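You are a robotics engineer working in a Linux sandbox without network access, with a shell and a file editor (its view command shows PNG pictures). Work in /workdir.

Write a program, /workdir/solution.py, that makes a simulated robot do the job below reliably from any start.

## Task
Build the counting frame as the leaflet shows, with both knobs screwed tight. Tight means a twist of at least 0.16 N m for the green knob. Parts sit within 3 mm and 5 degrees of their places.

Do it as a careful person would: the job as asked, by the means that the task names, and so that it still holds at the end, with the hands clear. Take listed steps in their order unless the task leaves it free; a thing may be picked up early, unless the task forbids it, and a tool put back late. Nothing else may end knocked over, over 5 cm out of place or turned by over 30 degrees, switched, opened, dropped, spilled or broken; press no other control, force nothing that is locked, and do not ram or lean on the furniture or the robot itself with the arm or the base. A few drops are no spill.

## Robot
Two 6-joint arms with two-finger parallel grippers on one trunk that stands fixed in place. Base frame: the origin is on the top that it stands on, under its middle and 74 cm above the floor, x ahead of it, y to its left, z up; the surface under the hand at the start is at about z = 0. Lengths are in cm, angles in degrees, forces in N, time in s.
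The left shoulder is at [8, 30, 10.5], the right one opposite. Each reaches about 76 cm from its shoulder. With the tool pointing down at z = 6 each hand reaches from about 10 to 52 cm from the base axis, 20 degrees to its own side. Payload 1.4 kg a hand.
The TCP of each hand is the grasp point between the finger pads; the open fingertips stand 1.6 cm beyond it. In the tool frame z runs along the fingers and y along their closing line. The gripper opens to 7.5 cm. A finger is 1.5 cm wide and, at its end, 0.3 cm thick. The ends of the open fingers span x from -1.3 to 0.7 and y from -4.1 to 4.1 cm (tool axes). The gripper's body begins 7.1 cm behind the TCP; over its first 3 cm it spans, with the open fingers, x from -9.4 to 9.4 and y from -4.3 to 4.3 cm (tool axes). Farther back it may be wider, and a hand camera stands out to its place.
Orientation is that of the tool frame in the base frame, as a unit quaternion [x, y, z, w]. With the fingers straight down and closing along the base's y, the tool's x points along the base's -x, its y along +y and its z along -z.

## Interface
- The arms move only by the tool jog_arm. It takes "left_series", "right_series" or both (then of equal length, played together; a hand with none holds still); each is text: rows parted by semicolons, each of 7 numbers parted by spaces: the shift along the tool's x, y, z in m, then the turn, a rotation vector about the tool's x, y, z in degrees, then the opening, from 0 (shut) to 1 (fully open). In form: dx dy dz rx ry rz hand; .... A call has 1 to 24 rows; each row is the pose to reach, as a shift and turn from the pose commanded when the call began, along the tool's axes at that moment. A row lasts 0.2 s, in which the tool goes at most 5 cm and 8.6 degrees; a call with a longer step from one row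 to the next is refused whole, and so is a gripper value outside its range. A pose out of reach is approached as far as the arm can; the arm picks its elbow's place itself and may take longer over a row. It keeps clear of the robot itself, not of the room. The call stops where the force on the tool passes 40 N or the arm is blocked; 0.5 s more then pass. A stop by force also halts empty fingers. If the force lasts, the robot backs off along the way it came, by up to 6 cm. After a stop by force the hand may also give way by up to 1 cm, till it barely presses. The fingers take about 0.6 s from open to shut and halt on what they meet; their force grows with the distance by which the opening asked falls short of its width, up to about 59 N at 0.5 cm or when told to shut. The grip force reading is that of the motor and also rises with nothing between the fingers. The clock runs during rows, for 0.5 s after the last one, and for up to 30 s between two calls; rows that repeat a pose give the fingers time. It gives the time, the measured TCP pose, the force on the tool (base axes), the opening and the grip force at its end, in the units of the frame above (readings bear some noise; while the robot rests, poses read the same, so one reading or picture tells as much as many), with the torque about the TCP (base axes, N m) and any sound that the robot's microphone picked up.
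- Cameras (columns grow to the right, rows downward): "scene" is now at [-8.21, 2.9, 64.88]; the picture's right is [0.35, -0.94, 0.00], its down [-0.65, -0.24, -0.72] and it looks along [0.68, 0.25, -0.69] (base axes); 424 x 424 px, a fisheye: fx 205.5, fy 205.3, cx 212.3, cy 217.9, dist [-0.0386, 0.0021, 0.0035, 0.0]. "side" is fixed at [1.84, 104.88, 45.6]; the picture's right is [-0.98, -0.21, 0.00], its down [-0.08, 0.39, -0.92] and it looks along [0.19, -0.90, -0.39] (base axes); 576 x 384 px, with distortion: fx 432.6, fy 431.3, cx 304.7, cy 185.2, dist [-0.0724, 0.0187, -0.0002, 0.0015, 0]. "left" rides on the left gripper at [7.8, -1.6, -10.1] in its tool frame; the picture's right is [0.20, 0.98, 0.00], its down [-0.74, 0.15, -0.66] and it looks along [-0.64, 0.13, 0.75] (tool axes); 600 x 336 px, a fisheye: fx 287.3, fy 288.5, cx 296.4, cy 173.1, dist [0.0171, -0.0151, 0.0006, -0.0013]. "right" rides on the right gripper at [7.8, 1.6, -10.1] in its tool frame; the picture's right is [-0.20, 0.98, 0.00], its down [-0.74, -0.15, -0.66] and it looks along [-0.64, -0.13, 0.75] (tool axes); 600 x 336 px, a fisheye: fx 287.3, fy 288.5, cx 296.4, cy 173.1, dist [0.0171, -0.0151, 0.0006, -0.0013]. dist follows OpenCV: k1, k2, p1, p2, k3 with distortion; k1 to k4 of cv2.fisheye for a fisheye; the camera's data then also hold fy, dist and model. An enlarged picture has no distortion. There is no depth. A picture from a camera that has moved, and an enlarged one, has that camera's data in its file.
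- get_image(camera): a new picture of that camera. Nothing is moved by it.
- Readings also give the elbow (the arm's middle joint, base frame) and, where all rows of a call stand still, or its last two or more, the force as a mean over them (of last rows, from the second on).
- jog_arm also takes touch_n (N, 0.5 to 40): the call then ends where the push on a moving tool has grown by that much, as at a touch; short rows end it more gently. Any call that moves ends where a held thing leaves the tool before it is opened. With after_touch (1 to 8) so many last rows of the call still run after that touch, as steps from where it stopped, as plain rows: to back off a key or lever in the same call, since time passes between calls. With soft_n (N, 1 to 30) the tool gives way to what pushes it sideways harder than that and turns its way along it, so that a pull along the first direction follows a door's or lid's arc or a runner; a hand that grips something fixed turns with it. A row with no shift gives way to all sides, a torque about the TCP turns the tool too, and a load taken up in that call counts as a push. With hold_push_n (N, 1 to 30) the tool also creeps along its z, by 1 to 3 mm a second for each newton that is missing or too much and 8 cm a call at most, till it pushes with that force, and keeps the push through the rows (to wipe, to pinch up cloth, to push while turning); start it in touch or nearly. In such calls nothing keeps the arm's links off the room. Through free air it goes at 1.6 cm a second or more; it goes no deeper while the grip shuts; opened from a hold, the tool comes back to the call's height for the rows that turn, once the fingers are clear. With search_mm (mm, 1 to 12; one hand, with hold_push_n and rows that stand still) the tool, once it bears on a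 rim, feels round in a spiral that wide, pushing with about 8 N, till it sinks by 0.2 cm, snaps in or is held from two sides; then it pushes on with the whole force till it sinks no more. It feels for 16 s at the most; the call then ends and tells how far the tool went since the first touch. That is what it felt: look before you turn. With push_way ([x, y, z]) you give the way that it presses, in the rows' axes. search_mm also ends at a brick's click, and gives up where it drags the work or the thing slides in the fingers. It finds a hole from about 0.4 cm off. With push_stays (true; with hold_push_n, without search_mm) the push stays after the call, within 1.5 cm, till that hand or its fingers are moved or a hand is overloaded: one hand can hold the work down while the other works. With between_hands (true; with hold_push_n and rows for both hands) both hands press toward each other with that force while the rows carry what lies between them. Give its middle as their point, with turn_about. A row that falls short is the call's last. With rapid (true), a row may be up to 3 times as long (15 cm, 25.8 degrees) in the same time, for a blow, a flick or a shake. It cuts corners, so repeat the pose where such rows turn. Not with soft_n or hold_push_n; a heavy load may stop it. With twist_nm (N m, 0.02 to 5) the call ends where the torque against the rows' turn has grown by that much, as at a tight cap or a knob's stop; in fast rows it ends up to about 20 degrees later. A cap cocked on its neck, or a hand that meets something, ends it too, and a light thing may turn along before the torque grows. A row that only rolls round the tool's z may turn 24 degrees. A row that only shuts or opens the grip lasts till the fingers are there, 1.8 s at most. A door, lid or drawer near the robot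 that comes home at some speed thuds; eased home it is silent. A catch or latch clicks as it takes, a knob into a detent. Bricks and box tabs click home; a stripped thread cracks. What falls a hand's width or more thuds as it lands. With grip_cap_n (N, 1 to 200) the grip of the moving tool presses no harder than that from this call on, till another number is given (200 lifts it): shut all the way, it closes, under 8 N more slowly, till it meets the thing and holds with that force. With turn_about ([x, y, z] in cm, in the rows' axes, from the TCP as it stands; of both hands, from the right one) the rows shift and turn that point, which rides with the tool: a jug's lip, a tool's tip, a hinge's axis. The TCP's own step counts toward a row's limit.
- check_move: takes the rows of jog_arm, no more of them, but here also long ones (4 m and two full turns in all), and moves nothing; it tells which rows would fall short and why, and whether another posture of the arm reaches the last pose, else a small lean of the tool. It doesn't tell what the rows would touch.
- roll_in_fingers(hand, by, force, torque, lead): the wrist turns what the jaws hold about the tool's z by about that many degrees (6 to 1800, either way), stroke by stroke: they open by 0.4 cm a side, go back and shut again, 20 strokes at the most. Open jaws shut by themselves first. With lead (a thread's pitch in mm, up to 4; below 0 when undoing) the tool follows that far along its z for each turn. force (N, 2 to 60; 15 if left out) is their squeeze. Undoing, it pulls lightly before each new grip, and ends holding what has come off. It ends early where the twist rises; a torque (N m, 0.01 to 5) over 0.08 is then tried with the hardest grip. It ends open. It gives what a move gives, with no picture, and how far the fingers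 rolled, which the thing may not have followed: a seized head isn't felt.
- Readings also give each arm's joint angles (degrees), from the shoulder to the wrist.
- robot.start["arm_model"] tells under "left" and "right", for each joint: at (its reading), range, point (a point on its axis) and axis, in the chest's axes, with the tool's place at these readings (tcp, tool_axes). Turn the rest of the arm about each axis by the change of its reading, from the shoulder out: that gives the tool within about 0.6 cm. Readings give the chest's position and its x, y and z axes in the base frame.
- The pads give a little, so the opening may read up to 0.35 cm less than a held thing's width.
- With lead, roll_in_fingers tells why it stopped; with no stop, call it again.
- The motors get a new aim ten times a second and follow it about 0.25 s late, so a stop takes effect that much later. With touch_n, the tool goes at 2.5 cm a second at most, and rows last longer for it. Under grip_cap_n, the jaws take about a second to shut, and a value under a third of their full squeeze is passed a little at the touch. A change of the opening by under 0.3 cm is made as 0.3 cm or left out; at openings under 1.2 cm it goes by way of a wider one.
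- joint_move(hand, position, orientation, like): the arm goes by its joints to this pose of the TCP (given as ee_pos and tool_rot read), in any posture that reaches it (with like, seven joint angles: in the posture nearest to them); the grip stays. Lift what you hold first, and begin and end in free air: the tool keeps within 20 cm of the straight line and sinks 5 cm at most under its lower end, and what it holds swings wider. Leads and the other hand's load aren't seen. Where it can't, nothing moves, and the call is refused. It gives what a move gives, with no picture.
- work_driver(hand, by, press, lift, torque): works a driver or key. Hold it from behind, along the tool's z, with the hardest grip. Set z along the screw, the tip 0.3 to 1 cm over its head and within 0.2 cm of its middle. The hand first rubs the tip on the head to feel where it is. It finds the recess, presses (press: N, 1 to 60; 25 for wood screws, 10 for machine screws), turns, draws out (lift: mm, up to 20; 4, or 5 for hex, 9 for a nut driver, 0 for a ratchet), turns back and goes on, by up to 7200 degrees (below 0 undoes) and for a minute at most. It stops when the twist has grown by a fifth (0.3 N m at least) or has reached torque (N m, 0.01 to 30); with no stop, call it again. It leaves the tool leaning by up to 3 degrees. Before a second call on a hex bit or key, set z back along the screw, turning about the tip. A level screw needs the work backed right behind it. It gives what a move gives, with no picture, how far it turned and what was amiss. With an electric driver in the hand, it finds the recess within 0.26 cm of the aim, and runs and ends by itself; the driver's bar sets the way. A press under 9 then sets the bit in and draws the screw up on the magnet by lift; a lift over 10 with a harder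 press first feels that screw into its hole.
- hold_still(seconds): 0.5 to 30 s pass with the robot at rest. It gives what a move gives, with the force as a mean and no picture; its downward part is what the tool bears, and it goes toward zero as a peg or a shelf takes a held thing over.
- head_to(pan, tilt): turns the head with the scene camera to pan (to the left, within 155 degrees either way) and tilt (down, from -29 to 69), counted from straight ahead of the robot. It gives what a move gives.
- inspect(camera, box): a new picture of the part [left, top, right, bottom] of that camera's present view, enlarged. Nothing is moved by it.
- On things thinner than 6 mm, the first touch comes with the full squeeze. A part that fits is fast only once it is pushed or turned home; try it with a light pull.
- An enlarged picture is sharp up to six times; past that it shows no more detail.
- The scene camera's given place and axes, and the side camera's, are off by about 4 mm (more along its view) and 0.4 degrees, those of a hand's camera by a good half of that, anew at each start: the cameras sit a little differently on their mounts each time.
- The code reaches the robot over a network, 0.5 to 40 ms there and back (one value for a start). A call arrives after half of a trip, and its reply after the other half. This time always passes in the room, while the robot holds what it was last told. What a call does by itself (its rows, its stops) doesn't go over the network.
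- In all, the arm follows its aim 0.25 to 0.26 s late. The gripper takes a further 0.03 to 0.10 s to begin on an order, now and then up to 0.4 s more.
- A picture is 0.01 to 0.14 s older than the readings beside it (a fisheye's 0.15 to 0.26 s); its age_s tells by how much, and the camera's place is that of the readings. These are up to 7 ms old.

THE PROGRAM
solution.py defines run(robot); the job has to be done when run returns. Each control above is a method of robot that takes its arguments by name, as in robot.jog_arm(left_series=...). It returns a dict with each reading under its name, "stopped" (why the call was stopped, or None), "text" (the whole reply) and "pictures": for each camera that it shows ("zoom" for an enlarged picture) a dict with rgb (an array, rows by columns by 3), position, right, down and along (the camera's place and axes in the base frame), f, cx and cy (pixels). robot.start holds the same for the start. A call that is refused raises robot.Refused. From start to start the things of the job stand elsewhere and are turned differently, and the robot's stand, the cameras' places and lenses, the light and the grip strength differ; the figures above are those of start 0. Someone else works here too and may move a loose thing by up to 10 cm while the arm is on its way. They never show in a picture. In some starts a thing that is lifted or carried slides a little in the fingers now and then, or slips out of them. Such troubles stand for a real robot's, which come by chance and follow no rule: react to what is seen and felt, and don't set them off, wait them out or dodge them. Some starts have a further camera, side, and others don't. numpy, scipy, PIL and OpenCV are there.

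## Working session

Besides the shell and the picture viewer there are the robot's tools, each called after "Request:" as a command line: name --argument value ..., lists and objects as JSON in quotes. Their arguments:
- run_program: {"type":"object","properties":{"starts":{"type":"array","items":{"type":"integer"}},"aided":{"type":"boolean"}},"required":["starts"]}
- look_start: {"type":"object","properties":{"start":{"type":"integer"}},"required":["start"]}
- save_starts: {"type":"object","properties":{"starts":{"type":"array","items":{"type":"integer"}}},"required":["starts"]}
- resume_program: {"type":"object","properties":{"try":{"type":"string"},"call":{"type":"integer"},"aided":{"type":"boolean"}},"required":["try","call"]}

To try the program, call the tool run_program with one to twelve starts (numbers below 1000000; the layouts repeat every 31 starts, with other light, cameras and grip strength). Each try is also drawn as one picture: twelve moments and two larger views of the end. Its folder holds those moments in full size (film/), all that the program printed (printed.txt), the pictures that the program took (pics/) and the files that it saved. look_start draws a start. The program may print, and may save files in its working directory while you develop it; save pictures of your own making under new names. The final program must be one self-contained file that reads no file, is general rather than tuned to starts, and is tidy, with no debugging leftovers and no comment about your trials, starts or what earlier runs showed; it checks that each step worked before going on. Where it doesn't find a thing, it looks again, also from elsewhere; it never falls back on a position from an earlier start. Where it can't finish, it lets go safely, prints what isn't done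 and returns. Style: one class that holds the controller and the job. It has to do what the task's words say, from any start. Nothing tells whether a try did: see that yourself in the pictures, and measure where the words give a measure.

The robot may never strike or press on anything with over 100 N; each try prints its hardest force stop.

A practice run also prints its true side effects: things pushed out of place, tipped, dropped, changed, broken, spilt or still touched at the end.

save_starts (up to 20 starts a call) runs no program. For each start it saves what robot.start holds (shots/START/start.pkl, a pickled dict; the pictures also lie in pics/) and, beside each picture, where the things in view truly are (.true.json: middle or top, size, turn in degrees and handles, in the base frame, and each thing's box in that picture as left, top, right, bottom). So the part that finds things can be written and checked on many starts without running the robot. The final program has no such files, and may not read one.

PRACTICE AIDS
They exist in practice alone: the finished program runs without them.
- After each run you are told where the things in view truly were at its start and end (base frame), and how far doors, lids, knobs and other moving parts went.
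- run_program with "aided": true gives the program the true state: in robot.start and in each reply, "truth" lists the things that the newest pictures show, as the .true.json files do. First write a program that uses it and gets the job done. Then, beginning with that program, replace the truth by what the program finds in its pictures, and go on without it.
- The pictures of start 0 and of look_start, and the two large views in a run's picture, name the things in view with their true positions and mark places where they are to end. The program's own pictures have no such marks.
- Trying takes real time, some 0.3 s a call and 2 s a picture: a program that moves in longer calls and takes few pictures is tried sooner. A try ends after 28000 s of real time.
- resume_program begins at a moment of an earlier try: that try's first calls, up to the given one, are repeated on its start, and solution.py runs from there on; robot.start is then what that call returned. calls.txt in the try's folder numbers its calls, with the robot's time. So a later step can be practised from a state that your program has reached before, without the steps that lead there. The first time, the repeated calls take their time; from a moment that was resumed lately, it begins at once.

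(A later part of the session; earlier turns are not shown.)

View /tmp/a.png

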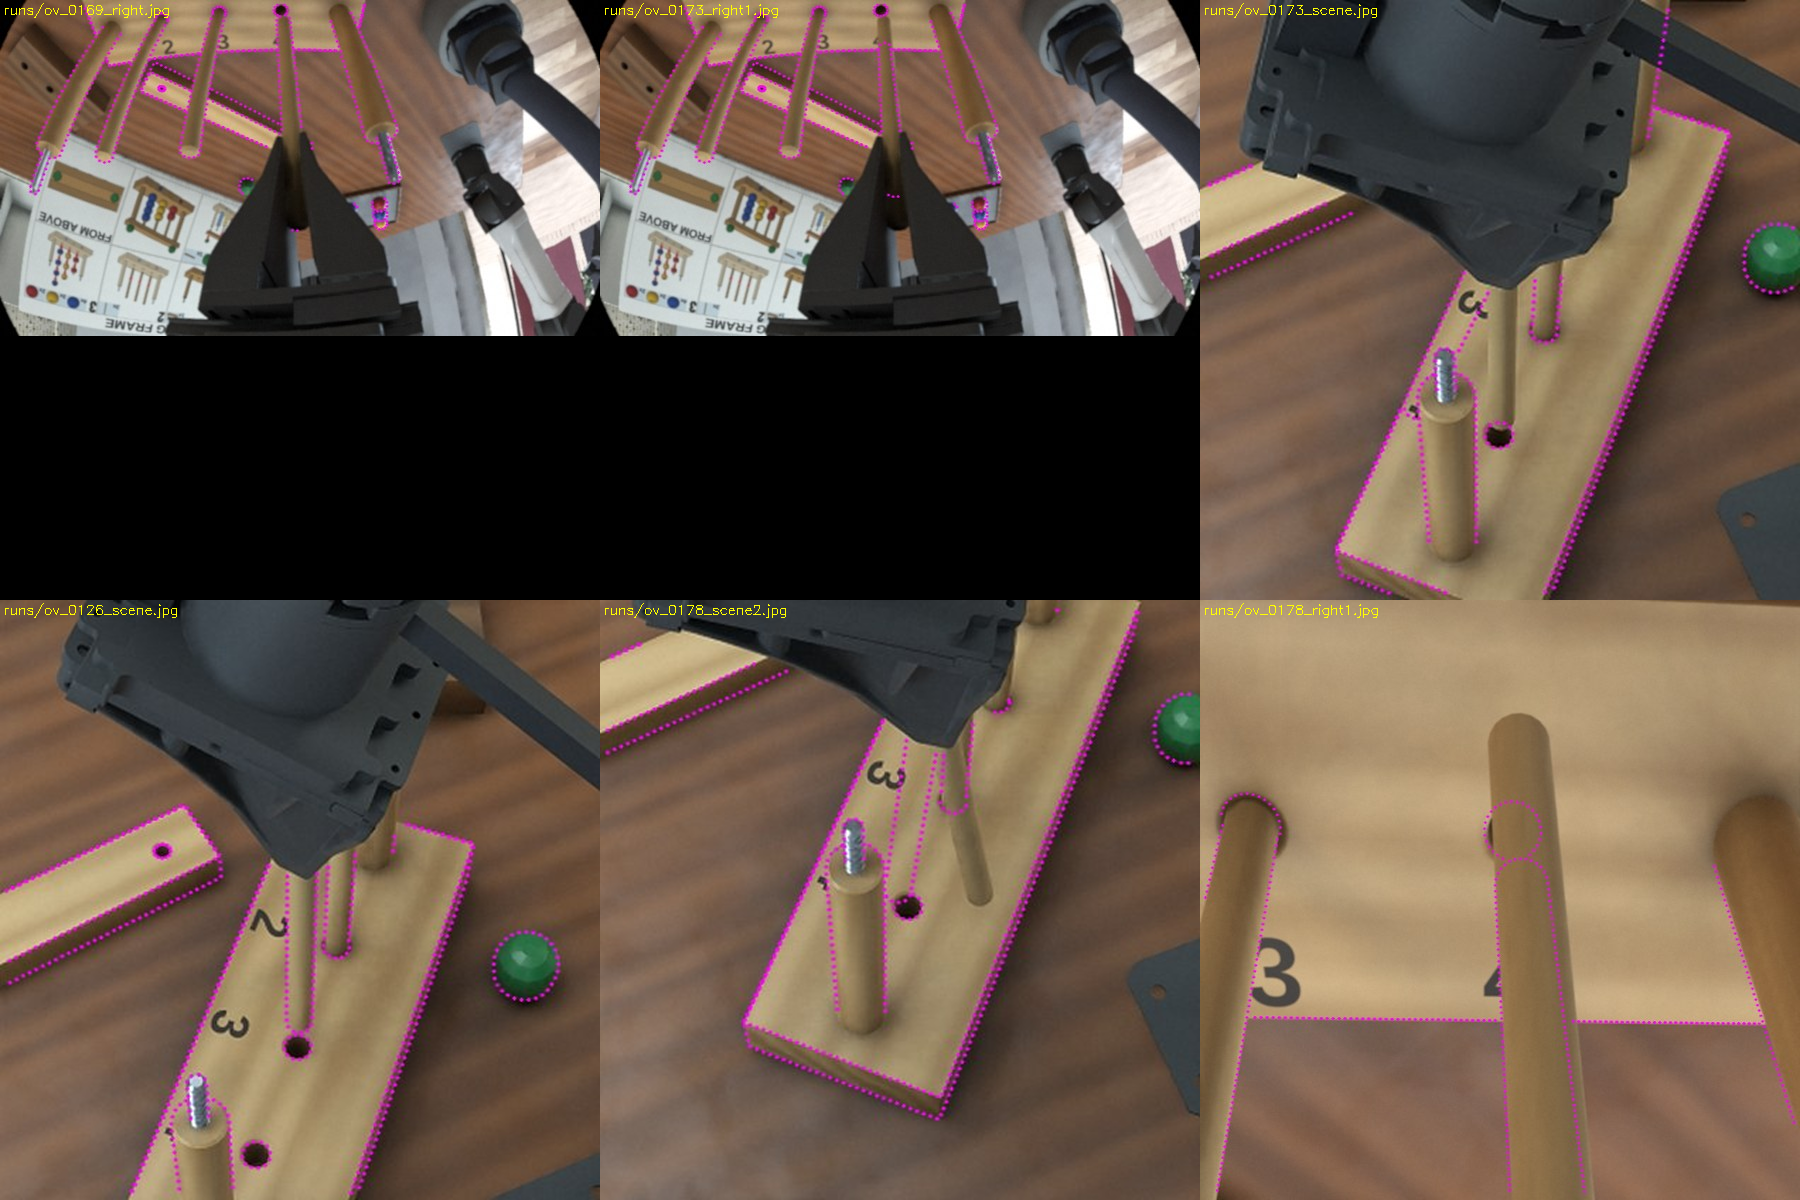

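```bash
cd /workdir && cat src/f_handle.py
```

```text
    # ---- Choosing grips ------------------------------------------------------------------

    def rate(self, hand, poses, opening, ignore):
        """The cost of each row of tool poses, by reach, room and ease. Infinite where it cannot be done."""
        shoulder = self.arms[hand]['points'][0]
        offset = poses[:, 0, :3, 3] - shoulder
        roll = (heading(poses[:, 0, :3, 1]) - 90 - heading(offset) + 180) % 360 - 180
        costs = np.where((np.abs(roll) < 125) & (np.linalg.norm(offset, axis=1) < 70), (roll / 70) ** 2, np.inf)
        for snag in self.arms[hand]['snags']:
            costs += 4 * np.exp(-np.sum(((poses[:, 0] - snag) * [4, 4, 4, 0.25]) ** 2, axis=(1, 2)))
        margins, gaps = np.full(len(poses), 99.0), np.full(len(poses), 99.0)
        for column in range(poses.shape[1]):
            open_ = np.flatnonzero(np.isfinite(costs))
            if not len(open_):
                return costs
            angles, margin = self.solve(hand, poses[open_, column])
            margins[open_] = np.minimum(margins[open_], margin)
            gaps[open_] = np.minimum(gaps[open_], self.clearance(hand, angles, opening, None, ignore, alone=True))
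            costs[(margins < 0) | (gaps < 0.1)] = np.inf
        return costs + 2 * np.exp(-np.maximum(margins, 0) / 4) + 4 * np.exp(-np.maximum(gaps, 0) / 0.5)

    def holds(self, hand, kind, frame, grips, lift, name=None):
        """For each grip, the best tool pose that holds a part at a pose and lifts it from there, and its cost."""
        tools = frame @ upright([0, 0, 0], np.array(HANDLING[kind]['spins'], float)) @ grips[:, None]
        rows = np.stack([tools, pose(lift * UP) @ tools, tools @ pose([0, 0, -3])], 2)
        costs = self.rate(hand, rows.reshape(-1, 3, 4, 4), HANDLING[kind]['opening'], (name, 'table', 'tray'))
        costs = costs.reshape(tools.shape[:2])
        return tools[np.arange(len(tools)), costs.argmin(1)], costs.min(1)

    def options(self, kind, frame, name=None):
        """The tool poses and the costs, by hand and grip, of taking a named part from a pose, or of fitting any part there."""
        lift = LIFT if name else HANDLING[kind]['depth'] + HOVER + 0.6
        tools, costs = zip(*(self.holds(hand, kind, frame, HANDLING[kind]['grips'], lift, name) for hand in HANDS))
        return np.array(tools), np.array(costs)

    @staticmethod
    def cheapest(kind, costs):
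        """The hand and the grip that cost least, as an index, and that cost. Upright and central grips are liked."""
        grips = HANDLING[kind]['grips']
        tilts = np.degrees(np.arccos(-grips[:, 2, 2]))
        costs = costs + ((tilts - 14) / (14 if kind == 'rod' else 25)) ** 2 + 0.2 * np.abs(carry(grips, SEAT)[:, 0])
        index = np.unravel_index(costs.argmin(), costs.shape)
        return index, costs[index]

    def arc(self, hand, point, grip, name=None):
        """The longest clockwise run of azimuths through which a hand can turn a knob at a point."""
        azimuths = heading(point - self.arms[hand]['points'][0]) + np.arange(108, -109, -6)
        tools = upright(point, azimuths) @ grip
        rows = np.stack([tools, pose(HOVER * UP) @ tools], 1)
        free = np.flatnonzero(np.isfinite(self.rate(hand, rows, HANDLING['knob']['opening'], (name,))))
        return azimuths[max(np.split(free, np.flatnonzero(np.diff(free) > 1) + 1), key=len)]

    def arc_costs(self, point, name=None):
        """The costs of turning a knob at a point, by hand and grip. Close to the shoulder, a hand drags the base along."""
        radii = np.array([[np.linalg.norm((point - self.arms[hand]['points'][0])[:2])] for hand in HANDS])
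        sizes = np.array([[len(self.arc(hand, point, grip, name)) if grip[2, 2] > -0.95 and grip[0, 2] > 0 else 0
                           for grip in HANDLING['knob']['grips']] for hand in HANDS])
        return np.where(sizes > 10, (20 / np.maximum(sizes, 1)) ** 2 - 0.5 + np.maximum(20 - radii, 0) ** 2 / 3, np.inf)

    def room(self, name, frames):
        """How far a thing's footprint would be from all else on the table, at each of some poses."""
        part = SHAPES[self.things[name]['kind']][0]
        spans = [np.linspace(-half, half, int(half) + 2) for half in part['half'][:2]]
        points = carry(frames, lattice(*spans, [0])) * [1, 1, 0] + 0.2 * UP
        return np.min([self.distance(frame, solid_, points).min(1) for other, frame, solid_ in self.placed_solids()
                       if other != name and self.things[other]['parent'] is None], axis=0)

    def free_spots(self, name):
        """Poses on the bare table for a part, those handiest for both arms first."""
        kind = self.things[name]['kind']
        places = lattice(np.arange(12, 46, 3), np.arange(-39, 40, 3), [-SHAPES[kind][0]['points'][:, 2].min()])
        yaws = np.arange(0.0, {'rail': 180, 'rail on edge': 360}.get(kind, 20), 20)
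        spots = upright(np.repeat(places, len(yaws), 0), np.tile(yaws, len(places)))
        radii = np.array([np.linalg.norm(spots[:, :2, 3] - self.arms[hand]['points'][0, :2], axis=1) for hand in HANDS])
        gaps = self.room(name, spots)
        order = np.argsort(np.hypot(*(radii - 30)) - 2 * np.minimum(gaps, 5) + 4 * self.random.random(len(spots)))
        return spots[order[gaps[order] > 1.5]]

    # ---- Handling ------------------------------------------------------------------------

    def park(self, hand):
        posture = WAITING if self.arms[hand]['held'] else PARKED
        if np.abs(self.true_angles(hand) - posture).max() > 10:
            self.travel(hand, posture)

    def poise(self, hand, aim, spots, within):
        """Lines the hand up over a tool pose, so that the shoulder alone will lower it there, or till it has sunk that low.

        The pose is asked of aim after each look; spots are the points of the tool's frame that must be in line.
        Returns the shoulder's angle at that pose and the TCP's way for a degree of it.
        """
        for looks in range(5):
            posture = self.line(hand, aim(), 5)[-1]
            points = carry(self.where(hand), spots)
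            lever = np.linalg.norm(self.levers(hand, self.where(hand)[:3, 3])[1])
            raised = posture - SHOULDER * POISE / lever
            sunk = np.mean(points - carry(aim(), spots), axis=0)[2] < 0
            if looks and (sunk or self.astray(hand, posture, points) < (1.5 * within if looks < 4 else 0.5)):
                return posture[1], lever
            if looks == 4:
                raise RuntimeError(f'the {hand} hand does not line up')
            if not looks or np.abs(raised - self.true_angles(hand)).max() > 0.8:
                self.follow(hand, self.subdivide(hand, [self.true_angles(hand), raised], 0.8))
            self.settle(hand, posture, carry(self.where(hand), spots), within)
            self.peer(hand, carry(aim(), spots))

    def true_up(self, hand, goal, within):
        """Brings the fingers, which have come close to a tool pose, to within some distance of it."""
        posture, seat = self.line(hand, goal, 5)[-1], carry(goal, SEAT)
        lever = self.levers(hand, seat)[1]
        for _ in range(3):
            if self.astray(hand, posture, [seat]) > within:
                self.settle(hand, posture, [seat], 0.7 * within)
            short = (seat - carry(self.where(hand), SEAT)) @ unit(lever)
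            if abs(short) > within:
                self.nod(hand, self.true_angles(hand)[1] + short / np.linalg.norm(lever))
            miss = np.linalg.norm(carry(self.where(hand), SEAT) - seat)
            if miss < 0.45:
                break
        if miss > 0.75:
            raise RuntimeError(f'the {hand} hand does not get to {seat.round(1)}')

    def approach(self, hand, name, tool):
        """Sets the open fingers round a thing, with the tool at a pose that follows the thing's estimate."""
        kind = self.things[name]['kind']
        self.park(HANDS[hand == 'left'])
        self.arms[hand]['opening'] = HANDLING[kind]['opening']
        grip = inverse(self.where(name)) @ tool
        mark = 'base' if self.things[name]['parent'] == 'base' else name

        def aim(back):
            return self.where(name) @ grip @ pose(-back * UP)

        self.travel(hand, aim(4.5))
        self.watch(hand, mark)
        self.glide(hand, aim(2))
        self.watch(hand, mark)
        self.glide(hand, aim(0), 0.6)
        self.true_up(hand, aim(0), 0.18)

    def shut(self, hand, name):
        width = HANDLING[self.things[name]['kind']]['width']
        self.set_opening(hand, 0)
        if abs(self.width(hand) - width) > 0.15 + 0.1 * width:
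            raise RuntimeError(f'the {hand} hand has not got hold of the {name}')

    def take(self, hand, name, tool):
        """Grips a part with the tool at a pose, and lifts it."""
        kind = self.things[name]['kind']
        if kind == 'rod':
            self.loosen(name, [0.2, 0.2, 0, 1.5, 1.5, 0], self.where(name) @ pose(ROD_LENGTH / 2 * UP))
        self.approach(hand, name, tool)
        self.look(hand)
        self.shut(hand, name)
        self.arms[hand].update(held=name, origin=self.where(name))
        self.attach(name, hand)
        # The fingers centre what they shut on.
        seat = self.where(hand) @ pose(SEAT)
        spot = carry(inverse(self.where(name)), seat[:3, 3]) * UP
        self.loosen(name, [0.05, 0.5, 0.1, 2, 1, 2], seat)
        offsets = {'rod': ([0, 0, 0], [0, 0, -10]), 'rail': ([-10, 0, 0], [10, 0, 0], [0, 0, -5])}
        for offset in offsets.get(kind.split()[0], ([0, 0, 0],)):
            self.pin(name, spot + offset, hand, [0, 0, 0], [FREE, 0.05 + 0.01 * np.linalg.norm(offset), FREE])
        if kind == 'rod':
            self.draw_out(hand, name)
        else:
            self.glide(hand, pose(LIFT * UP) @ self.where(hand), 0.6)
        self.watch(hand, name)

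    def draw_out(self, hand, name):
        """Lifts a gripped rod out of the holder. It is stood more upright first, since a leaning rod jams."""
        foot = self.arms[hand]['origin'][:3, 3]
        frame = self.where(name)
        tool = pose(foot, turn(0.7 * np.degrees(np.cross(frame[:3, 2], UP))) @ frame[:3, :3]) @ inverse(self.things[name]['pose'])
        self.glide(hand, tool, 0.2)
        self.glide(hand, pose(LIFT * UP) @ tool, 0.4)
        if self.rods_risen(self.picture(hand)):
            self.glide(hand, tool, 0.4)
            self.release(hand)
            raise RuntimeError(f'the {name} sticks in the holder')

    def rods_risen(self, view):
        """Tells whether the rods that should stand in the holder reach higher than they did."""
        camera, fits = self.where(view['eye'] + ' eye'), []
        for rod in self.loose('rod'):
            if self.things[rod]['parent'] is None:
                axis = carry(self.where(rod), np.outer(ROD_LENGTH + np.linspace(0.8, 1.8, 6), UP))
                across = unit(np.cross(axis[0] - camera[:3, 3], UP))
                pixels = self.project(view, camera, axis + np.linspace(-1.5, 1.5, 11)[:, None, None] * across)
                wood = self.sample(self.paint_map(view, 'wood'), pixels).mean(1)
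                fits.append(wood[3:-3].max() - wood[[0, -1]].max())
        return len(fits) > 0 and np.mean(fits) > 0.65

    def tool_for(self, hand, goal, plan):
        """The tool pose that gives the held part a pose; the part may turn about its z to suit the planned tool pose."""
        kind, local = self.load(hand)
        spin = heading(plan[:3, 1]) - heading((goal @ inverse(local))[:3, 1])
        return goal @ upright([0, 0, 0], 180 * round(spin / 180) if 'rail' in kind else spin) @ inverse(local)

    def best_put(self, hand, goal, height):
        """The best tool pose for lowering the held part to a pose from a height, or None."""
        kind, local = self.load(hand)
        tools, costs = self.holds(hand, kind, goal, inverse(local)[None], height)
        return tools[0] if np.isfinite(costs[0]) else None

    def release(self, hand):
        name = self.arms[hand]['held']
        self.attach(name, None)
        self.arms[hand].update(held=None, engaged=False)
        self.set_opening(hand, HANDLING[self.things[name]['kind']]['opening'])

    def back_off(self, hand):
        self.glide(hand, self.where(hand) @ pose([0, 0, -3]))

    def set_down(self, hand, spots):
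        """Stands the held part on the first of some spots that the hand can reach."""
        name = self.arms[hand]['held']
        for spot in spots[:60]:
            plan = self.best_put(hand, spot, LIFT)
            if plan is not None:
                break
        else:
            raise RuntimeError(f'there is no place to set the {name} down')
        self.travel(hand, pose(LIFT * UP) @ plan)
        self.watch(hand, name)
        self.glide(hand, self.tool_for(hand, pose(-0.1 * UP) @ spot, plan), 0.4)
        self.release(hand)
        frame = self.where(name)
        self.put(name, self.things[name]['kind'], upright([*frame[:2, 3], spot[2, 3]], heading(frame[:3, 0])),
                 [0.3, 0.3, 0.03, 0, 0, 1])
        self.back_off(hand)
        self.look(hand)

    def put_back(self, hand):
        """Stands the held part where it was taken from, or else on the bare table."""
        self.set_down(hand, [self.arms[hand]['origin'], *self.free_spots(self.arms[hand]['held'])])

    def move(self, name, spots, suits=lambda costs: True):
        """Takes a part to the first spot that a hand can bring it to, and at which the costs of gripping it suit."""
        kind = self.things[name]['kind']
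        tools, takes = self.options(kind, self.where(name), name)
        for spot in spots[:60]:
            costs = self.options(kind, spot, name)[1]
            index, cost = self.cheapest(kind, takes + costs)
            if np.isfinite(cost) and suits(costs):
                self.take(HANDS[index[0]], name, tools[index])
                self.set_down(HANDS[index[0]], [spot])
                return
        raise RuntimeError(f'no hand can move the {name}')

    def fetch(self, names, put_costs):
        """Gets one of some like parts into a hand with a grip that suits its place. Returns that hand.

        The costs at the place are given by hand and grip. If no hand can do it all, the part goes by way of the table.
        """
        if not names:
            raise RuntimeError('a part is missing')
        for hand, arm in self.arms.items():
            if arm['held'] in names:
                return hand
        kind = self.things[names[0]]['kind']
        put_costs = put_costs + self.setbacks * self.random.random(put_costs.shape)     # to try other grips
        takes = [self.options(kind, self.where(name), name) for name in names]
        choices = [self.cheapest(kind, costs + put_costs) for _, costs in takes]
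        i = np.argmin([cost for _, cost in choices])
        index, cost = choices[i]
        if np.isfinite(cost):
            self.take(HANDS[index[0]], names[i], takes[i][0][index])
            return HANDS[index[0]]
        i = np.argmin([costs.min() for _, costs in takes])
        if kind == 'rod' or not np.isfinite(put_costs.min() + takes[i][1].min()):
            raise RuntimeError(f'no hand can bring the {names[i]} to its place')
        self.move(names[i], self.free_spots(names[i]), lambda costs: self.cheapest(kind, costs + put_costs)[1] < put_costs.min() + 3)
        return self.fetch([names[i]], put_costs)

    def enter(self, hand, goal, plan, spots, press):
        """Sets the held part onto or into its mate, which it first touches at the pose that goal gives.

        From there press takes over, with what poise has returned, and tells whether the part has gone in.
        """
        name = self.arms[hand]['held']
        if plan is None:
            raise RuntimeError(f'the {hand} hand cannot bring the {name} to its place')
        offset = np.zeros(3)

        def aim():
            return pose(offset) @ self.tool_for(hand, goal(), plan)

        self.park(HANDS[hand == 'left'])
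        self.travel(hand, pose(HOVER * UP) @ aim())
        self.watch(hand, name, 'base')
        # The hand's camera judges distance least well, so further tries lie nearer to it and farther from it.
        ahead = unit((self.where(hand + ' eye') - self.where(hand))[:3, 3] * [1, 1, 0])
        aside = np.cross(UP, ahead)
        for offset in (0 * ahead, 0 * ahead, 0.22 * ahead, -0.22 * ahead, 0.22 * aside, -0.22 * aside):
            lowering = self.poise(hand, aim, carry(self.things[name]['pose'], spots), 0.06)
            self.arms[hand]['engaged'] = self.load(hand)[0] in ('rail', 'knob')       # these may hold on to the base
            if press(*lowering):
                return
            self.glide(hand, pose((aim()[2, 3] + POISE - self.where(hand)[2, 3]) * UP) @ self.where(hand), 0.4)
            self.watch(hand, name, 'base')
            self.arms[hand]['engaged'] = False
        raise RuntimeError(f'the {name} does not go in')

    def slide_in(self, hand, goal, spots):
        """Enters the held part at the pose that goal gives, and lowers it from there by its depth."""
        name, depth = self.arms[hand]['held'], HANDLING[self.load(hand)[0]]['depth']
        plan = self.best_put(hand, pose(-depth * UP) @ goal(), depth + HOVER)

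        def press(angle, lever):
            if all(way - self.nod(hand, angle + way / lever) < sunk for way, sunk in ((1.0, 0.4), (1.7, 0.55))):
                return False
            self.glide(hand, self.tool_for(hand, pose(-(depth + 0.2) * UP) @ goal(), plan), 0.3)
            self.peer(hand, carry(self.where(name), spots))
            return self.where(name)[2, 3] < goal()[2, 3] - depth + 0.45

        self.enter(hand, goal, plan, spots, press)
```

```bash
cd /workdir && cat src/h_job.py
```

```text
    # ---- The steps -----------------------------------------------------------------------

    def on_base(self, x, z):
        return self.where('base') @ pose([x, 0, z])

    def seat(self, hand, x, z):
        """Lets go of the held part, which is now on the base. Returns its name."""
        name = self.arms[hand]['held']
        self.release(hand)
        self.put_on_base(name, self.things[name]['kind'], x, z)
        self.loosen('base', CREEP)
        return name

    def leave(self, hand, name):
        """Backs off from a part and makes sure that it is in its place."""
        self.back_off(hand)
        if not self.shows(self.picture(hand), name) and not self.shows(self.head_view(self.corners('base')), name):
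            raise RuntimeError(f'the {name} is not seen in its place')

    def share_rods(self, holes):
        """The least cost of taking the loose rods to some holes, and the rod that then goes to the first."""
        takes = {rod: self.options('rod', self.where(rod), rod)[1] for rod in self.loose('rod')}
        puts = [self.options('rod', self.on_base(x, HOLE_FLOOR))[1] for x in holes]
        return min((np.mean([min(self.cheapest('rod', takes[rod] + put)[1], 99) for rod, put in zip(order, puts)]), order[0])
                   for order in permutations(takes))

    def empty_holes(self):
        return [x for kind, x, _ in self.vacant() if kind == 'rod']

    def fit_rod(self, _, x, z):
        rods = self.loose('rod')
        if rods and not self.carrying():
            rods = [self.share_rods(self.empty_holes())[1]]
        hand = self.fetch(rods, self.options('rod', self.on_base(x, z))[1])
        self.slide_in(hand, lambda: self.on_base(x, PLATE_TOP), [[0, 0, 0]])
        self.leave(hand, self.seat(hand, x, z))

    def thread_bead(self, colour, x, z):
        rod = self.fitted('rod', x=x)[0]

        def on_top():
            return pose(carry(self.where(rod), [0, 0, ROD_LENGTH + BEAD_HEIGHT / 2]))

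        hand = self.fetch(self.loose(colour), self.options(colour, pose(-THREADED * UP) @ on_top())[1])
        self.slide_in(hand, on_top, [[0, 0, -BEAD_HEIGHT / 2]])
        self.loosen(rod, HANDLING['rod']['play'])
        self.leave(hand, self.seat(hand, x, z))

    def stands_on_edge(self):
        """Tells whether the loose rail looks, to the head, as if it stood on its edge. If so, it is entered like that."""
        view, before, beliefs = self.head_view(self.corners('rail')), self.snapshot(), []
        for kind in ('rail', 'rail on edge'):
            self.restore(before)
            self.put('rail', kind, self.where('rail'), PATTERNS['rail']['spread'])
            beliefs.append(self.belief(*self.track(view).get('rail', (0, 0))))
        if beliefs[1] > beliefs[0] + 0.08:
            return True
        self.restore(before)
        return False

    def lay_flat(self):
        """Lays the rail over from its edge onto the face that has the rods' sockets, which the head has to make out."""
        eye, sockets = self.head[:3, 3], lattice([x for _, _, x in ROWS], [0], [RAIL_WIDTH / 2])

        def in_view(frames):
            solids = [found for found in self.placed_solids() if found[0] != 'rail']
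            screened = self.hidden(eye, carry(frames, sockets).reshape(-1, 3), solids, -1).reshape(-1, 3).any(1)
            return ~screened & (np.abs(np.sum(frames[:, :3, 1] * unit(eye - frames[:, :3, 3]), axis=1)) > 0.3)

        if not in_view(self.where('rail')[None])[0]:
            spots = self.free_spots('rail')
            self.move('rail', spots[in_view(spots)], lambda costs: costs.min() < 3)
            for hand in HANDS:
                self.park(hand)
        view = self.head_view(self.corners('rail'))
        if not self.shows(view, 'rail'):
            raise RuntimeError('the rail is not where it was')
        near = np.sign(carry(inverse(self.where('rail')), eye)[1])
        patches = sockets[:, None] + lattice(np.linspace(-1.2, 1.2, 13), [near * RAIL_HEIGHT / 2], np.linspace(-0.6, 0.6, 7))
        levels = self.sample(view['level'], self.project(view, self.where('scene eye'), carry(self.where('rail'), patches)))
        side = near if np.median(np.median(levels, axis=1) - levels.min(1)) > 0.25 else -near
        leaning = pose([0, -2.2 * side, 0.6], turn([-45 * side, 0, 0]))
        self.move('rail', self.free_spots('rail') @ leaning, lambda costs: costs.min() < 3)

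    def fit_rail(self, _, x, z):
        if self.setbacks and self.loose('rail') and not self.carrying() and self.stands_on_edge():
            self.lay_flat()
            self.survey()
        hand = self.fetch(self.loose('rail'), self.options('rail', self.on_base(x, z))[1])
        self.slide_in(hand, lambda: self.on_base(x, STUD_TOP), [[-POST_X, 0, 0], [POST_X, 0, 0]])
        self.leave(hand, self.seat(hand, x, z))

    def swing(self, hand, point, grip, azimuths, **options):
        """Turns the hand about the vertical through a point."""
        self.follow(hand, self.solve(hand, upright(point, azimuths) @ grip)[0], **options)

    def start_knob(self, _, x, z):
        hand = self.fetch(self.loose('knob'), self.arc_costs(self.on_base(x, KNOB_SEATED)[:3, 3]))
        name = self.arms[hand]['held']
        grip = inverse(self.things[name]['pose'])
        grip = upright([0, 0, 0], 90 - heading(grip[:3, 1])) @ grip
        azimuths = self.arc(hand, self.on_base(x, z)[:3, 3], grip)

        def touching():
            return self.on_base(x, STUD_TOP + KNOB_HEIGHT / 2)

        def screw_on(angle, lever):
            self.nod(hand, angle + 0.4 / lever)
            point = touching()[:3, 3]
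            self.swing(hand, point - 0.5 * UP, grip, azimuths[3:], push=3)
            self.watch(hand, name, 'base')
            offset = self.where(name)[:3, 3] - point
            if offset[2] < -0.28 and np.hypot(*offset[:2]) < 0.6:
                return True
            self.swing(hand, point + 0.5 * UP, grip, np.append(azimuths[-1], azimuths[::-1]))      # and farther back
            return False

        plan = upright(touching()[:3, 3], azimuths[2]) @ grip if len(azimuths) > 8 else None
        self.enter(hand, touching, plan, [[0, 0, -KNOB_HEIGHT / 2]], screw_on)
        point = self.where(name)[:3, 3]
        self.swing(hand, point, grip, azimuths[-1:])
        self.seat(hand, x, point[2])
        self.turned[x] = azimuths[2] - azimuths[-1]
        self.swing(hand, point, grip, azimuths[:len(azimuths) // 2:-1])
        self.leave(hand, name)

    def wind(self, hand, x, grip, azimuths, home, idle):
        """Turns the gripped knob through one stroke, or till it is tight. Returns the azimuth at which it has ended.

        The hand bears down, so that the table holds the base, and toward the knob's home, so that it does not creep off.
        Near the seat it goes in steps and reads the twist after each, against the readings in idle, to which it adds.
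        """
        name = self.fitted('knob', x=x)[0]
        point, azimuth = self.where(name)[:3, 3], azimuths[0]
        pivot = point + np.clip(home - point, -0.7, 0.7) * [1, 1, 0]
        while x not in self.tight and azimuth > azimuths[-1] + 5:
            free = THREAD_ANGLE - 70 - self.turned[x]
            angle = min(azimuth - azimuths[-1], 9 if idle[-1] > np.median(idle) + 0.08 else max(free, 18))
            part = azimuth - np.linspace(0, angle, int(angle / 6.5) + 2)[1:]
            try:
                self.swing(hand, pivot, grip, part, **(dict(push=6, twist_nm=0.4) if angle > 25 else dict(push=10)))
            except RuntimeError:
                self.turned[x] = max(self.turned[x], THREAD_ANGLE - 70)     # it may have met its seat
                raise
            azimuth, self.turned[x] = part[-1], self.turned[x] + angle
            idle.append(self.reading[hand + '_torque'][2])
            if idle[-1] > np.median(idle) + TIGHT and idle[-2] > np.median(idle) + TIGHT / 2:
                self.tight.add(x)
        self.swing(hand, point, grip, [azimuth])
        self.set_opening(hand, HANDLING['knob']['opening'])
        sunk = THREAD_PITCH * (azimuths[0] - azimuth) / 360
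        self.things[name]['pose'] = pose([x, 0, max(self.things[name]['pose'][2, 3] - sunk, KNOB_SEATED)])
        self.loosen(name, [0, 0, 0.02, 0, 0, 0])
        return azimuth

    def tighten(self, x):
        name = self.fitted('knob', x=x)[0]

        def centre():
            return self.where(name)[:3, 3]

        def swing_to(goal):
            self.swing(hand, centre(), grip, np.linspace(azimuth, goal, int(abs(goal - azimuth) / 7.5) + 2)[1:], ease=True)
            self.watch(hand, 'base')

        (side, choice), cost = self.cheapest('knob', 5 * self.arc_costs(centre(), name))
        if not np.isfinite(cost):
            raise RuntimeError(f'no hand can turn the {name}')
        hand, grip = HANDS[side], HANDLING['knob']['grips'][choice]
        azimuths = self.arc(hand, centre(), grip, name)
        azimuth, idle = np.median(azimuths), [0.12] * 3
        self.approach(hand, name, upright(centre(), azimuth) @ grip)
        home = centre()
        while x not in self.tight and self.turned[x] < 1.6 * THREAD_ANGLE:
            azimuths = self.arc(hand, centre(), grip, name)
            if len(azimuths) < 7:
                raise RuntimeError(f'the {hand} hand has no room to turn the {name}')
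            swing_to(azimuths[0])
            self.true_up(hand, upright(centre(), azimuths[0]) @ grip, 0.3)
            self.shut(hand, name)
            azimuth = self.wind(hand, x, grip, azimuths, home, idle)
            self.setbacks = 0
        swing_to(np.median(azimuths))
        self.back_off(hand)
        if x not in self.tight:
            raise RuntimeError(f'the {name} does not get tight')

    # ---- The job -------------------------------------------------------------------------

    def steps_left(self):
        """What is still to be done, in order: a description, a method and its arguments for each step."""
        methods = dict(rod=self.fit_rod, rail=self.fit_rail, knob=self.start_knob)
        return ([(f'a {kind} bead' if kind in COLOURS else f'a {kind}', methods.get(kind, self.thread_bead), kind, x, z)
                 for kind, x, z in self.vacant()]
                + [('tightening a knob', self.tighten, x) for x in self.turned if x not in self.tight])

    def toil(self):
        """The cost of the hardest fitting still to come, with the base where it stands."""
        def costs():
            for x in set(self.turned) - self.tight:
                yield self.cheapest('knob', self.arc_costs(self.on_base(x, KNOB_SEATED)[:3, 3], *self.fitted('knob', x=x)))[1]
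            if not self.fitted('rail'):
                yield self.cheapest('rail', self.options('rail', self.on_base(0, POST_TOP))[1])[1]
            for colour, count, x in ROWS:
                if len(self.fitted(colour)) < count:
                    yield self.cheapest(colour, self.options(colour, self.on_base(x, HOLE_FLOOR + ROD_LENGTH - 0.4))[1])[1]
            if self.empty_holes() and self.loose('rod'):
                yield self.share_rods(self.empty_holes())[0]

        worst = 0
        for cost in costs():
            worst = max(worst, cost)
            if worst > 20:
                break
        return worst

    def better_place(self, handle):
        """Poses on a way for the base to a nearby place that suits the arms, with the hand and the grip to take it there.

        There are none if its present place will do, or if no better one is found.
        """
        here, start = self.toil(), self.where('base')
        if here < 4:
            return None
        moves = lattice(range(-12, 13, 2), range(-12, 13, 2), range(-45, 46, 15))
        parts, spins = np.linspace(0, 1, 9)[:, None], upright([0, 0, 0], np.array(HANDLING[handle]['spins'], float))
        grips = (inverse(start) @ self.where(handle) @ spins[:, None] @ HANDLING[handle]['grips']).reshape(-1, 4, 4)
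        best, tried = (here - 0.7, None), 0
        for dx, dy, yaw in moves[np.argsort(np.linalg.norm(moves * [1, 1, 0.2], axis=1))]:
            frames = pose(start[:3, 3] + parts * [dx, dy, 0], turn(parts * yaw * UP) @ start[:3, :3])
            gaps = self.room('base', frames)
            if gaps[-1] < 1.5 or gaps.min() < min(gaps[0], 1.2) - 0.2:
                continue
            self.things['base']['pose'] = frames[-1]
            toil = self.toil()
            self.things['base']['pose'] = start
            if toil < best[0]:
                rows = np.concatenate([frames[::2] @ grips[:, None], start @ grips[:, None] @ pose([0, 0, -4.5])], 1)
                costs = np.array([self.rate(hand, rows, HANDLING[handle]['opening'], ('base', handle)) for hand in HANDS])
                if np.isfinite(costs.min()):
                    side, choice = np.unravel_index(costs.argmin(), costs.shape)
                    best = (toil, (frames, HANDS[side], grips[choice]))
            tried += 1
            if best[0] < 2.3 + tried / 100 or tried > 200:
                break
        return best[1]

    def shift_base(self, handle, frames, hand, grip):
        """Carries the base through some poses by a post or by its rail. A rail that no knobs hold yet can only slide it."""
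        self.approach(hand, handle, frames[0] @ grip)
        self.shut(hand, handle)
        grip = inverse(self.where('base')) @ self.where(hand)
        height, weight = (1.0, BASE_WEIGHT) if handle == 'base' else (1.5, FRAME_WEIGHT) if len(self.fitted('knob')) == 2 else (0, 0)
        way = pose(height * UP) @ frames @ inverse(frames[0]) @ self.where(hand)
        corners = [self.true_angles(hand), *self.solve(hand, way, self.true_angles(hand))[0]]
        self.follow(hand, self.subdivide(hand, corners, 0.8), push=-weight)
        frame = self.where(hand) @ inverse(grip)
        self.put('base', 'base', upright([*frame[:2, 3], 0], heading(frame[:3, 0])), [0.5, 0.5, 0, 0, 0, 3])
        self.glide(hand, self.where('base') @ grip, 0.3)
        self.withdraw(hand)

    def rise(self, hand):
        """Lifts a hand straight up from among the things, leaning it outward as far as the wrist needs."""
        frame = self.where(hand)
        outward = np.cross(unit((frame[:3, 3] - self.arms[hand]['points'][0]) * [1, 1, 0]), UP)
        for height, tilt in ((18, 10), (24, 24)):
            self.glide(hand, pose([*frame[:2, 3], height], turn(tilt * outward) @ frame[:3, :3]), 1.5)

    def withdraw(self, hand):
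        """Gets a hand clear of what it was working on. It keeps a part that it carries, unless that is on the base."""
        arm = self.arms[hand]
        if np.abs(self.true_angles(hand) - PARKED).max() < 10:
            return
        if arm['engaged']:
            self.release(hand)
        if not arm['held'] and arm['opening'] < 1:
            self.set_opening(hand, min(self.width(hand) + 2, FULL_OPENING))
        for goal in (pose(LIFT * UP) @ self.where(hand), self.where(hand) @ pose([0, 0, -3]))[::1 if arm['held'] else -1]:
            if self.solve(hand, goal, self.true_angles(hand))[1][0] > -2:
                self.glide(hand, goal)
                return

    def take_stock(self):
        """Draws the hands back, looks at everything anew, and moves the base if it stands badly for the arms.

        After repeated setbacks, a held part is put back first.
        """
        for hand, arm in self.arms.items():
            self.withdraw(hand)
            if arm['held'] and self.setbacks > (2 if self.load(hand)[0] == 'rod' else 1):
                self.put_back(hand)
        self.survey()
        for _ in range(3):
            handle = 'rail' if self.fitted('rail') else 'base'
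            plan = None if self.carrying() else self.better_place(handle)
            if plan is None:
                break
            self.shift_base(handle, *plan)
            self.survey()

    def attempt(self, action, *arguments):
        """Does something and tells whether it has worked."""
        try:
            action(*arguments)
            return True
        except (RuntimeError, np.linalg.LinAlgError, self.robot.Refused) as trouble:
            print(f'Setback: {trouble}.')
            return False

    def work(self):
        """Takes the steps in turn. It takes stock at first, after each setback and at the end."""
        surveyed = False
        for _ in range(60):
            if self.setbacks > 5:
                return
            if not surveyed:
                worked = surveyed = self.attempt(self.take_stock)
                if worked and not self.steps_left():
                    return
            else:
                worked = self.attempt(*self.steps_left()[0][1:])
                surveyed = worked and bool(self.steps_left())
                if worked:
                    self.setbacks = 0
            self.setbacks += not worked

    def calibrate(self, hand):
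        """Parks a hand, and learns how its camera sits from the fingers' outlines before the backgrounds on the way."""
        fingers, views = [hand + ' finger+', hand + ' finger-'], [self.picture(hand)]
        for move in (self.rise, self.park):
            self.attempt(move, hand)
            views.append(self.picture(hand))
        before, best = self.snapshot(), (-1, None)
        for order in permutations(views):
            self.restore(before)
            score = sum(self.belief(*found) for view in order for found in self.track(view, fingers).values())
            if score > best[0]:
                best = (score, self.snapshot())
        self.restore(best[1])

    def build(self):
        try:
            for hand in HANDS:
                self.calibrate(hand)
            self.work()
        finally:
            self.finish()

    def finish(self):
        """Lets go of what is still held, takes the hands away and tells how the job stands."""
        for hand, arm in self.arms.items():
            self.attempt(self.withdraw, hand)
            if arm['held']:
                self.attempt(self.put_back, hand)
            self.attempt(self.park, hand)
        left = [description for description, *_ in self.steps_left()]
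        print('Not done: ' + ', '.join(left) + '.' if left else 'The counting frame is built.')
```

```bash
cd /workdir && cat src/b_state.py; grep -n -E "^(SLIDE|NUDGE|CREEP|SEAT|POISE|HANDLING|PLACES)" -A1 src/a_head.py
```

```text
class FrameBuilder:
    """The controller and the job."""

    def __init__(self, robot):
        self.robot = robot
        self.random = np.random.default_rng(0)
        self.cov = np.zeros((0, 0))     # of all errors that the filter estimates
        self.slots = {}                 # where a thing's errors are in cov
        self.things = {}                # name: kind, parent, pose in the parent's frame
        self.adrift = set()             # things in the filter that are being looked for anew
        self.tight = set()              # the x of each post whose knob is tight
        self.turned = {-POST_X: 0, POST_X: 0}       # how far the knob on each post has been turned
        self.setbacks = 0               # troubles since the last step that worked
        self.arms = {}
        self.lenses = {}
        self.head = np.eye(4)           # the scene camera's pose as the robot gives it
        self.reading = robot.start
        self.put('trunk', 'mount', np.eye(4), [0, 0, 0, 1.2, 1.5, 0])
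        self.things['footing'] = dict(kind='footing', parent=None, pose=np.eye(4))
        for hand in HANDS:
            self.add_arm(hand)
        self.take_reading(robot.start)
        for eye in ('scene',) + HANDS:
            self.add_camera(eye)

    # ---- The estimated state -------------------------------------------------------------

    def reserve(self, name, spread):
        if name not in self.slots:
            self.slots[name] = len(self.cov) + np.arange(6)
            self.cov = np.pad(self.cov, (0, 6))
        slot = self.slots[name]
        self.cov[slot, :] = self.cov[:, slot] = 0
        self.cov[slot, slot] = np.square(spread)

    def add_arm(self, hand):
        model = self.reading['arm_model'][hand]
        chest = np.array(self.reading['chest position'])
        axes, points = unit(np.array(model['axis'])[JOINTS]), np.array(model['point'])[JOINTS] + chest
        screws = np.zeros((6, 4, 4))
        screws[:, :3, :3] = np.cross(np.eye(3)[None], axes[:, None])
        screws[:, :3, 3] = np.cross(points, axes)
        tool = pose(np.array(model['tcp']) + chest, turn(turn_vector(np.array(model['tool_axes']).T)))
        limits = np.array(model['range'])[JOINTS]
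        self.arms[hand] = dict(
            axes=axes, points=points, screws=screws, tool=tool, at=np.array(model['at'])[JOINTS],
            low=limits[:, 0] + JOINT_MARGIN, high=limits[:, 1] - JOINT_MARGIN,
            bias=np.zeros(6), play=np.zeros(6), angles=np.array(model['at'])[JOINTS],
            command=self.read_pose(hand), way=np.zeros(6), trim=np.zeros(6), opening=FULL_OPENING, held=None,
            engaged=False, snags=[])
        self.put(hand + ' mount', 'mount', np.eye(4), [2, 2, 2, 0.3, 0.3, 0.2], 'trunk')
        self.reserve((hand, 'bias'), [0.8, 1.0, 1.0, 2.5, 2.0, 2.0])
        self.reserve((hand, 'play'), PLAY)
        self.pin(hand, [0, 0, 0], None, tool[:3, 3], [0.4] * 3)         # in sum, the errors shift the TCP but little
        for kind in ('finger+', 'finger-', 'palm'):
            self.things[f'{hand} {kind}'] = dict(kind=kind, parent=hand, pose=np.eye(4))

    def add_camera(self, eye):
        view = self.make_view(eye, self.robot.start['pictures'][eye])
        self.lenses[eye] = {key: view[key] for key in ('focal', 'centre', 'fisheye', 'size', 'tint')}
        if eye == 'scene':
            self.head = view['given']
            self.put(eye + ' eye', 'mount', np.eye(4), [0.3, 0.3, 0.5, 0.35, 0.35, 0.35], 'head')
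        else:
            mount = self.arms[eye]['mount'] = inverse(self.motor_pose(eye, self.arms[eye]['angles'])) @ view['given']
            self.put(eye + ' eye', 'mount', mount, [0.17, 0.17, 0.25, 0.2, 0.2, 0.2], eye)

    def put(self, name, kind, local, spread, parent=None):
        """Enters a thing anew, with the spread of its shift and turn in its own axes."""
        self.things[name] = dict(kind=kind, parent=parent, pose=local)
        self.reserve(name, spread)

    def loosen(self, name, spread, frame=None):
        """Lets a thing have shifted and turned by about so much, in its own or another frame."""
        own = self.where(name)
        link = np.linalg.solve(twists(own), twists(own if frame is None else frame)) * spread
        self.cov[np.ix_(self.slots[name], self.slots[name])] += link @ link.T

    def where(self, name):
        """The estimated true pose of a thing or of a hand's TCP."""
        if name is None:
            return np.eye(4)
        if name == 'head':
            return self.head
        if name in HANDS:
            return self.tool_pose(name, self.true_angles(name))
        thing = self.things[name]
        return self.where(thing['parent']) @ thing['pose']

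    def true_angles(self, hand):
        arm = self.arms[hand]
        return arm['angles'] + arm['bias'] + arm['play']

    def sway(self, name):
        """The twist that each of the filter's errors gives to a thing."""
        result = np.zeros((6, len(self.cov)))
        if name in HANDS:
            result = self.sway(name + ' mount')
            axes, points = self.joint_axes(name, self.chain(name, self.true_angles(name)))
            for part in ('bias', 'play'):
                result[:, self.slots[name, part]] = np.radians(np.hstack([np.cross(points, axes), axes]).T)
        elif name in self.things:
            result = self.sway(self.things[name]['parent'])
            if name in self.slots:
                result[:, self.slots[name]] = twists(self.where(name))
        return result

    def correct(self, errors):
        for name, slot in self.slots.items():
            step = errors[slot]
            if name in self.things:
                self.things[name]['pose'] = self.things[name]['pose'] @ pose(step[:3], turn(step[3:]))
            elif name[0] in HANDS:
                self.arms[name[0]][name[1]] = self.arms[name[0]][name[1]] + step

    def attach(self, name, parent):
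        """From now on a thing moves with another."""
        own = self.where(name)
        link = np.eye(len(self.cov))
        link[self.slots[name]] = np.linalg.solve(twists(own), self.sway(name) - self.sway(parent))
        self.cov = link @ self.cov @ link.T
        self.things[name].update(parent=parent, pose=inverse(self.where(parent)) @ own)

    def pin(self, name, point, other, place, spread):
        """Tells the filter that a point of a thing lies at a place of another, along the axes given a spread."""
        frame, point = self.where(other), carry(self.where(name), point)
        known = np.isfinite(spread)
        sway = self.sway(name) - self.sway(other)
        rates = (frame[:3, :3].T @ (sway[:3] + np.cross(sway[3:].T, point).T))[known]
        gain = self.cov @ rates.T @ np.linalg.inv(rates @ self.cov @ rates.T + np.diag(np.square(spread)[known]))
        self.correct(gain @ (place - carry(inverse(frame), point))[known])
        self.cov -= gain @ rates @ self.cov

    def doubt(self, name, other, point):
        """The spread, along x, y and z, of one thing's place against another's at a point."""
        sway = self.sway(name) - self.sway(other)
        shift = sway[:3] + np.cross(sway[3:].T, point).T
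        return np.sqrt(np.abs(np.diag(shift @ self.cov @ shift.T)))

    def named(self, *kinds):
        return [name for name, thing in self.things.items() if thing['kind'] in kinds]

    def loose(self, *kinds):
        return [name for name in self.named(*kinds) if self.things[name]['parent'] != 'base']

    def fitted(self, *kinds, x=None):
        """The parts of some kinds, or of any, that are on the base; with an x, those at that hole or post."""
        return [name for name in self.named(*(kinds or HANDLING)) if self.things[name]['parent'] == 'base'
                and (x is None or abs(self.things[name]['pose'][0, 3] - x) < 2)]

    def vacant(self):
        """The places on the base that are still empty."""
        return [(kind, x, z) for kind, x, z in PLACES
                if all(abs(self.things[name]['pose'][2, 3] - z) > 1.2 for name in self.fitted(kind, x=x))]

    def put_on_base(self, name, kind, x, z):
        self.put(name, kind, pose([x, 0, z]), HANDLING[kind]['play'], 'base')

    def spare_name(self, kind):
        if STOCK[kind] == 1:
            return kind
        return next(name for name in (f'{kind} {i + 1}' for i in range(STOCK[kind])) if name not in self.things)

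    def carrying(self):
        return any(arm['held'] for arm in self.arms.values())

    def snapshot(self):
        return (self.cov.copy(), {name: dict(thing) for name, thing in self.things.items()},
                {hand: (arm['bias'], arm['play']) for hand, arm in self.arms.items()})

    def restore(self, snapshot):
        self.cov = np.pad(snapshot[0], (0, len(self.cov) - len(snapshot[0])))
        self.things = {name: dict(thing) for name, thing in snapshot[1].items()}
        for hand, arm in self.arms.items():
            arm['bias'], arm['play'] = snapshot[2][hand]

    # ---- Kinematics ----------------------------------------------------------------------

    def chain(self, hand, angles):
        """How each link has moved from its pose in the arm's model."""
        arm = self.arms[hand]
        change = np.radians(angles - arm['at'])[..., None, None]
        links = np.eye(4) + np.sin(change) * arm['screws'] + (1 - np.cos(change)) * (arm['screws'] @ arm['screws'])
        links[..., 0, :, :] = self.where(hand + ' mount') @ links[..., 0, :, :]
        for i in range(1, 6):
            links[..., i, :, :] = links[..., i - 1, :, :] @ links[..., i, :, :]
        return links

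    def joint_axes(self, hand, links):
        arm = self.arms[hand]
        rotations = links[..., :3, :3]
        return ((rotations @ arm['axes'][..., None])[..., 0],
                (rotations @ arm['points'][..., None])[..., 0] + links[..., :3, 3])

    def tool_pose(self, hand, angles):
        return self.chain(hand, angles)[..., 5, :, :] @ self.arms[hand]['tool']

    def motor_pose(self, hand, angles):
        """The tool pose that the robot reads, or is to be given, for its motors' angles."""
        return inverse(self.where(hand + ' mount')) @ self.tool_pose(hand, angles)

    def motor_angles(self, hand, reading, seed):
        return self.solve(hand, self.where(hand + ' mount') @ reading, seed)[0][0]

    def solve(self, hand, poses, seed=None):
        """Joint angles for tool poses, and their distance from the joints' limits (below 0: out of reach)."""
        arm = self.arms[hand]
        poses = np.reshape(poses, (-1, 4, 4))
        if seed is None:
            bearing = heading(poses[:, :3, 3] - arm['points'][0])
            roll = (heading(poses[:, :3, 1]) - 90 - bearing + 180) % 360 - 180
            seed = np.tile([0.0, 10, 90, 60, 90, 0], (len(poses), 1))
            seed[:, 0], seed[:, 5] = bearing * arm['axes'][0, 2], roll * arm['axes'][5, 2]
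        angles = np.array(np.broadcast_to(seed, (len(poses), 6)), float)
        weights = np.array([1, 1, 1, 20, 20, 20.0])
        for _ in range(30):
            links = self.chain(hand, angles)
            now = links[:, 5] @ arm['tool']
            axes, points = self.joint_axes(hand, links)
            error = weights * np.hstack([poses[:, :3, 3] - now[:, :3, 3], np.radians(
                turn_vector(poses[:, :3, :3] @ now[:, :3, :3].transpose(0, 2, 1)))])
            if np.abs(error).max() < 1e-3:
                break
            rates = weights * np.concatenate([np.cross(axes, now[:, None, :3, 3] - points), axes], 2)
            step = np.degrees(np.linalg.solve(rates @ rates.transpose(0, 2, 1) + 0.5 * np.eye(6),
                                              rates @ error[..., None])[..., 0])
            angles += step * np.minimum(1, 25 / (np.abs(step).max(1, keepdims=True) + 1e-9))
        motors = angles - arm['bias']
        margin = np.minimum(motors - arm['low'], arm['high'] - motors).min(1)
        return angles, np.where(np.abs(error).max(1) < 0.02, margin, -99.0)

23:SEAT = np.array([-0.25, 0.0, 0.9])      # where on the pads a part is held, in the tool's frame
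24-PLAY = np.array([0.2, 0.15, 0.12, 0.15, 0.2, 0.25])     # by which a joint may differ from its reading from move to move
--
31:SLIDE = np.array([0.4, 0.03, 0.4, 0.5, 4, 0.5])     # by which a part may slide and turn between the pads
32:NUDGE = np.array([1.2, 1.2, 0, 0, 0, 4])            # by which a thing may have been pushed and still be followed
33:CREEP = [0.1, 0.1, 0, 0, 0, 0.4]        # by which the base moves as it is worked on
34-LIFT = 3.2                              # by which a part is lifted clear of where it stood
--
36:POISE = 1.3                             # and that at which it is lined up
37-BODY_BALLS = 19                         # of the balls that cover a hand, the first so many cover all but its fingers
--
68:PLACES = ([('rod', x, HOLE_FLOOR) for _, _, x in ROWS]               # kind, x and z, in the leaflet's order
69-          + [(colour, x, PLATE_TOP + (i + 0.5) * BEAD_HEIGHT) for colour, count, x in ROWS for i in range(count)]
--
247:HANDLING = {
248-    'base': dict(width=1.7, opening=4.0, spins=[0], grips=np.vstack([
```

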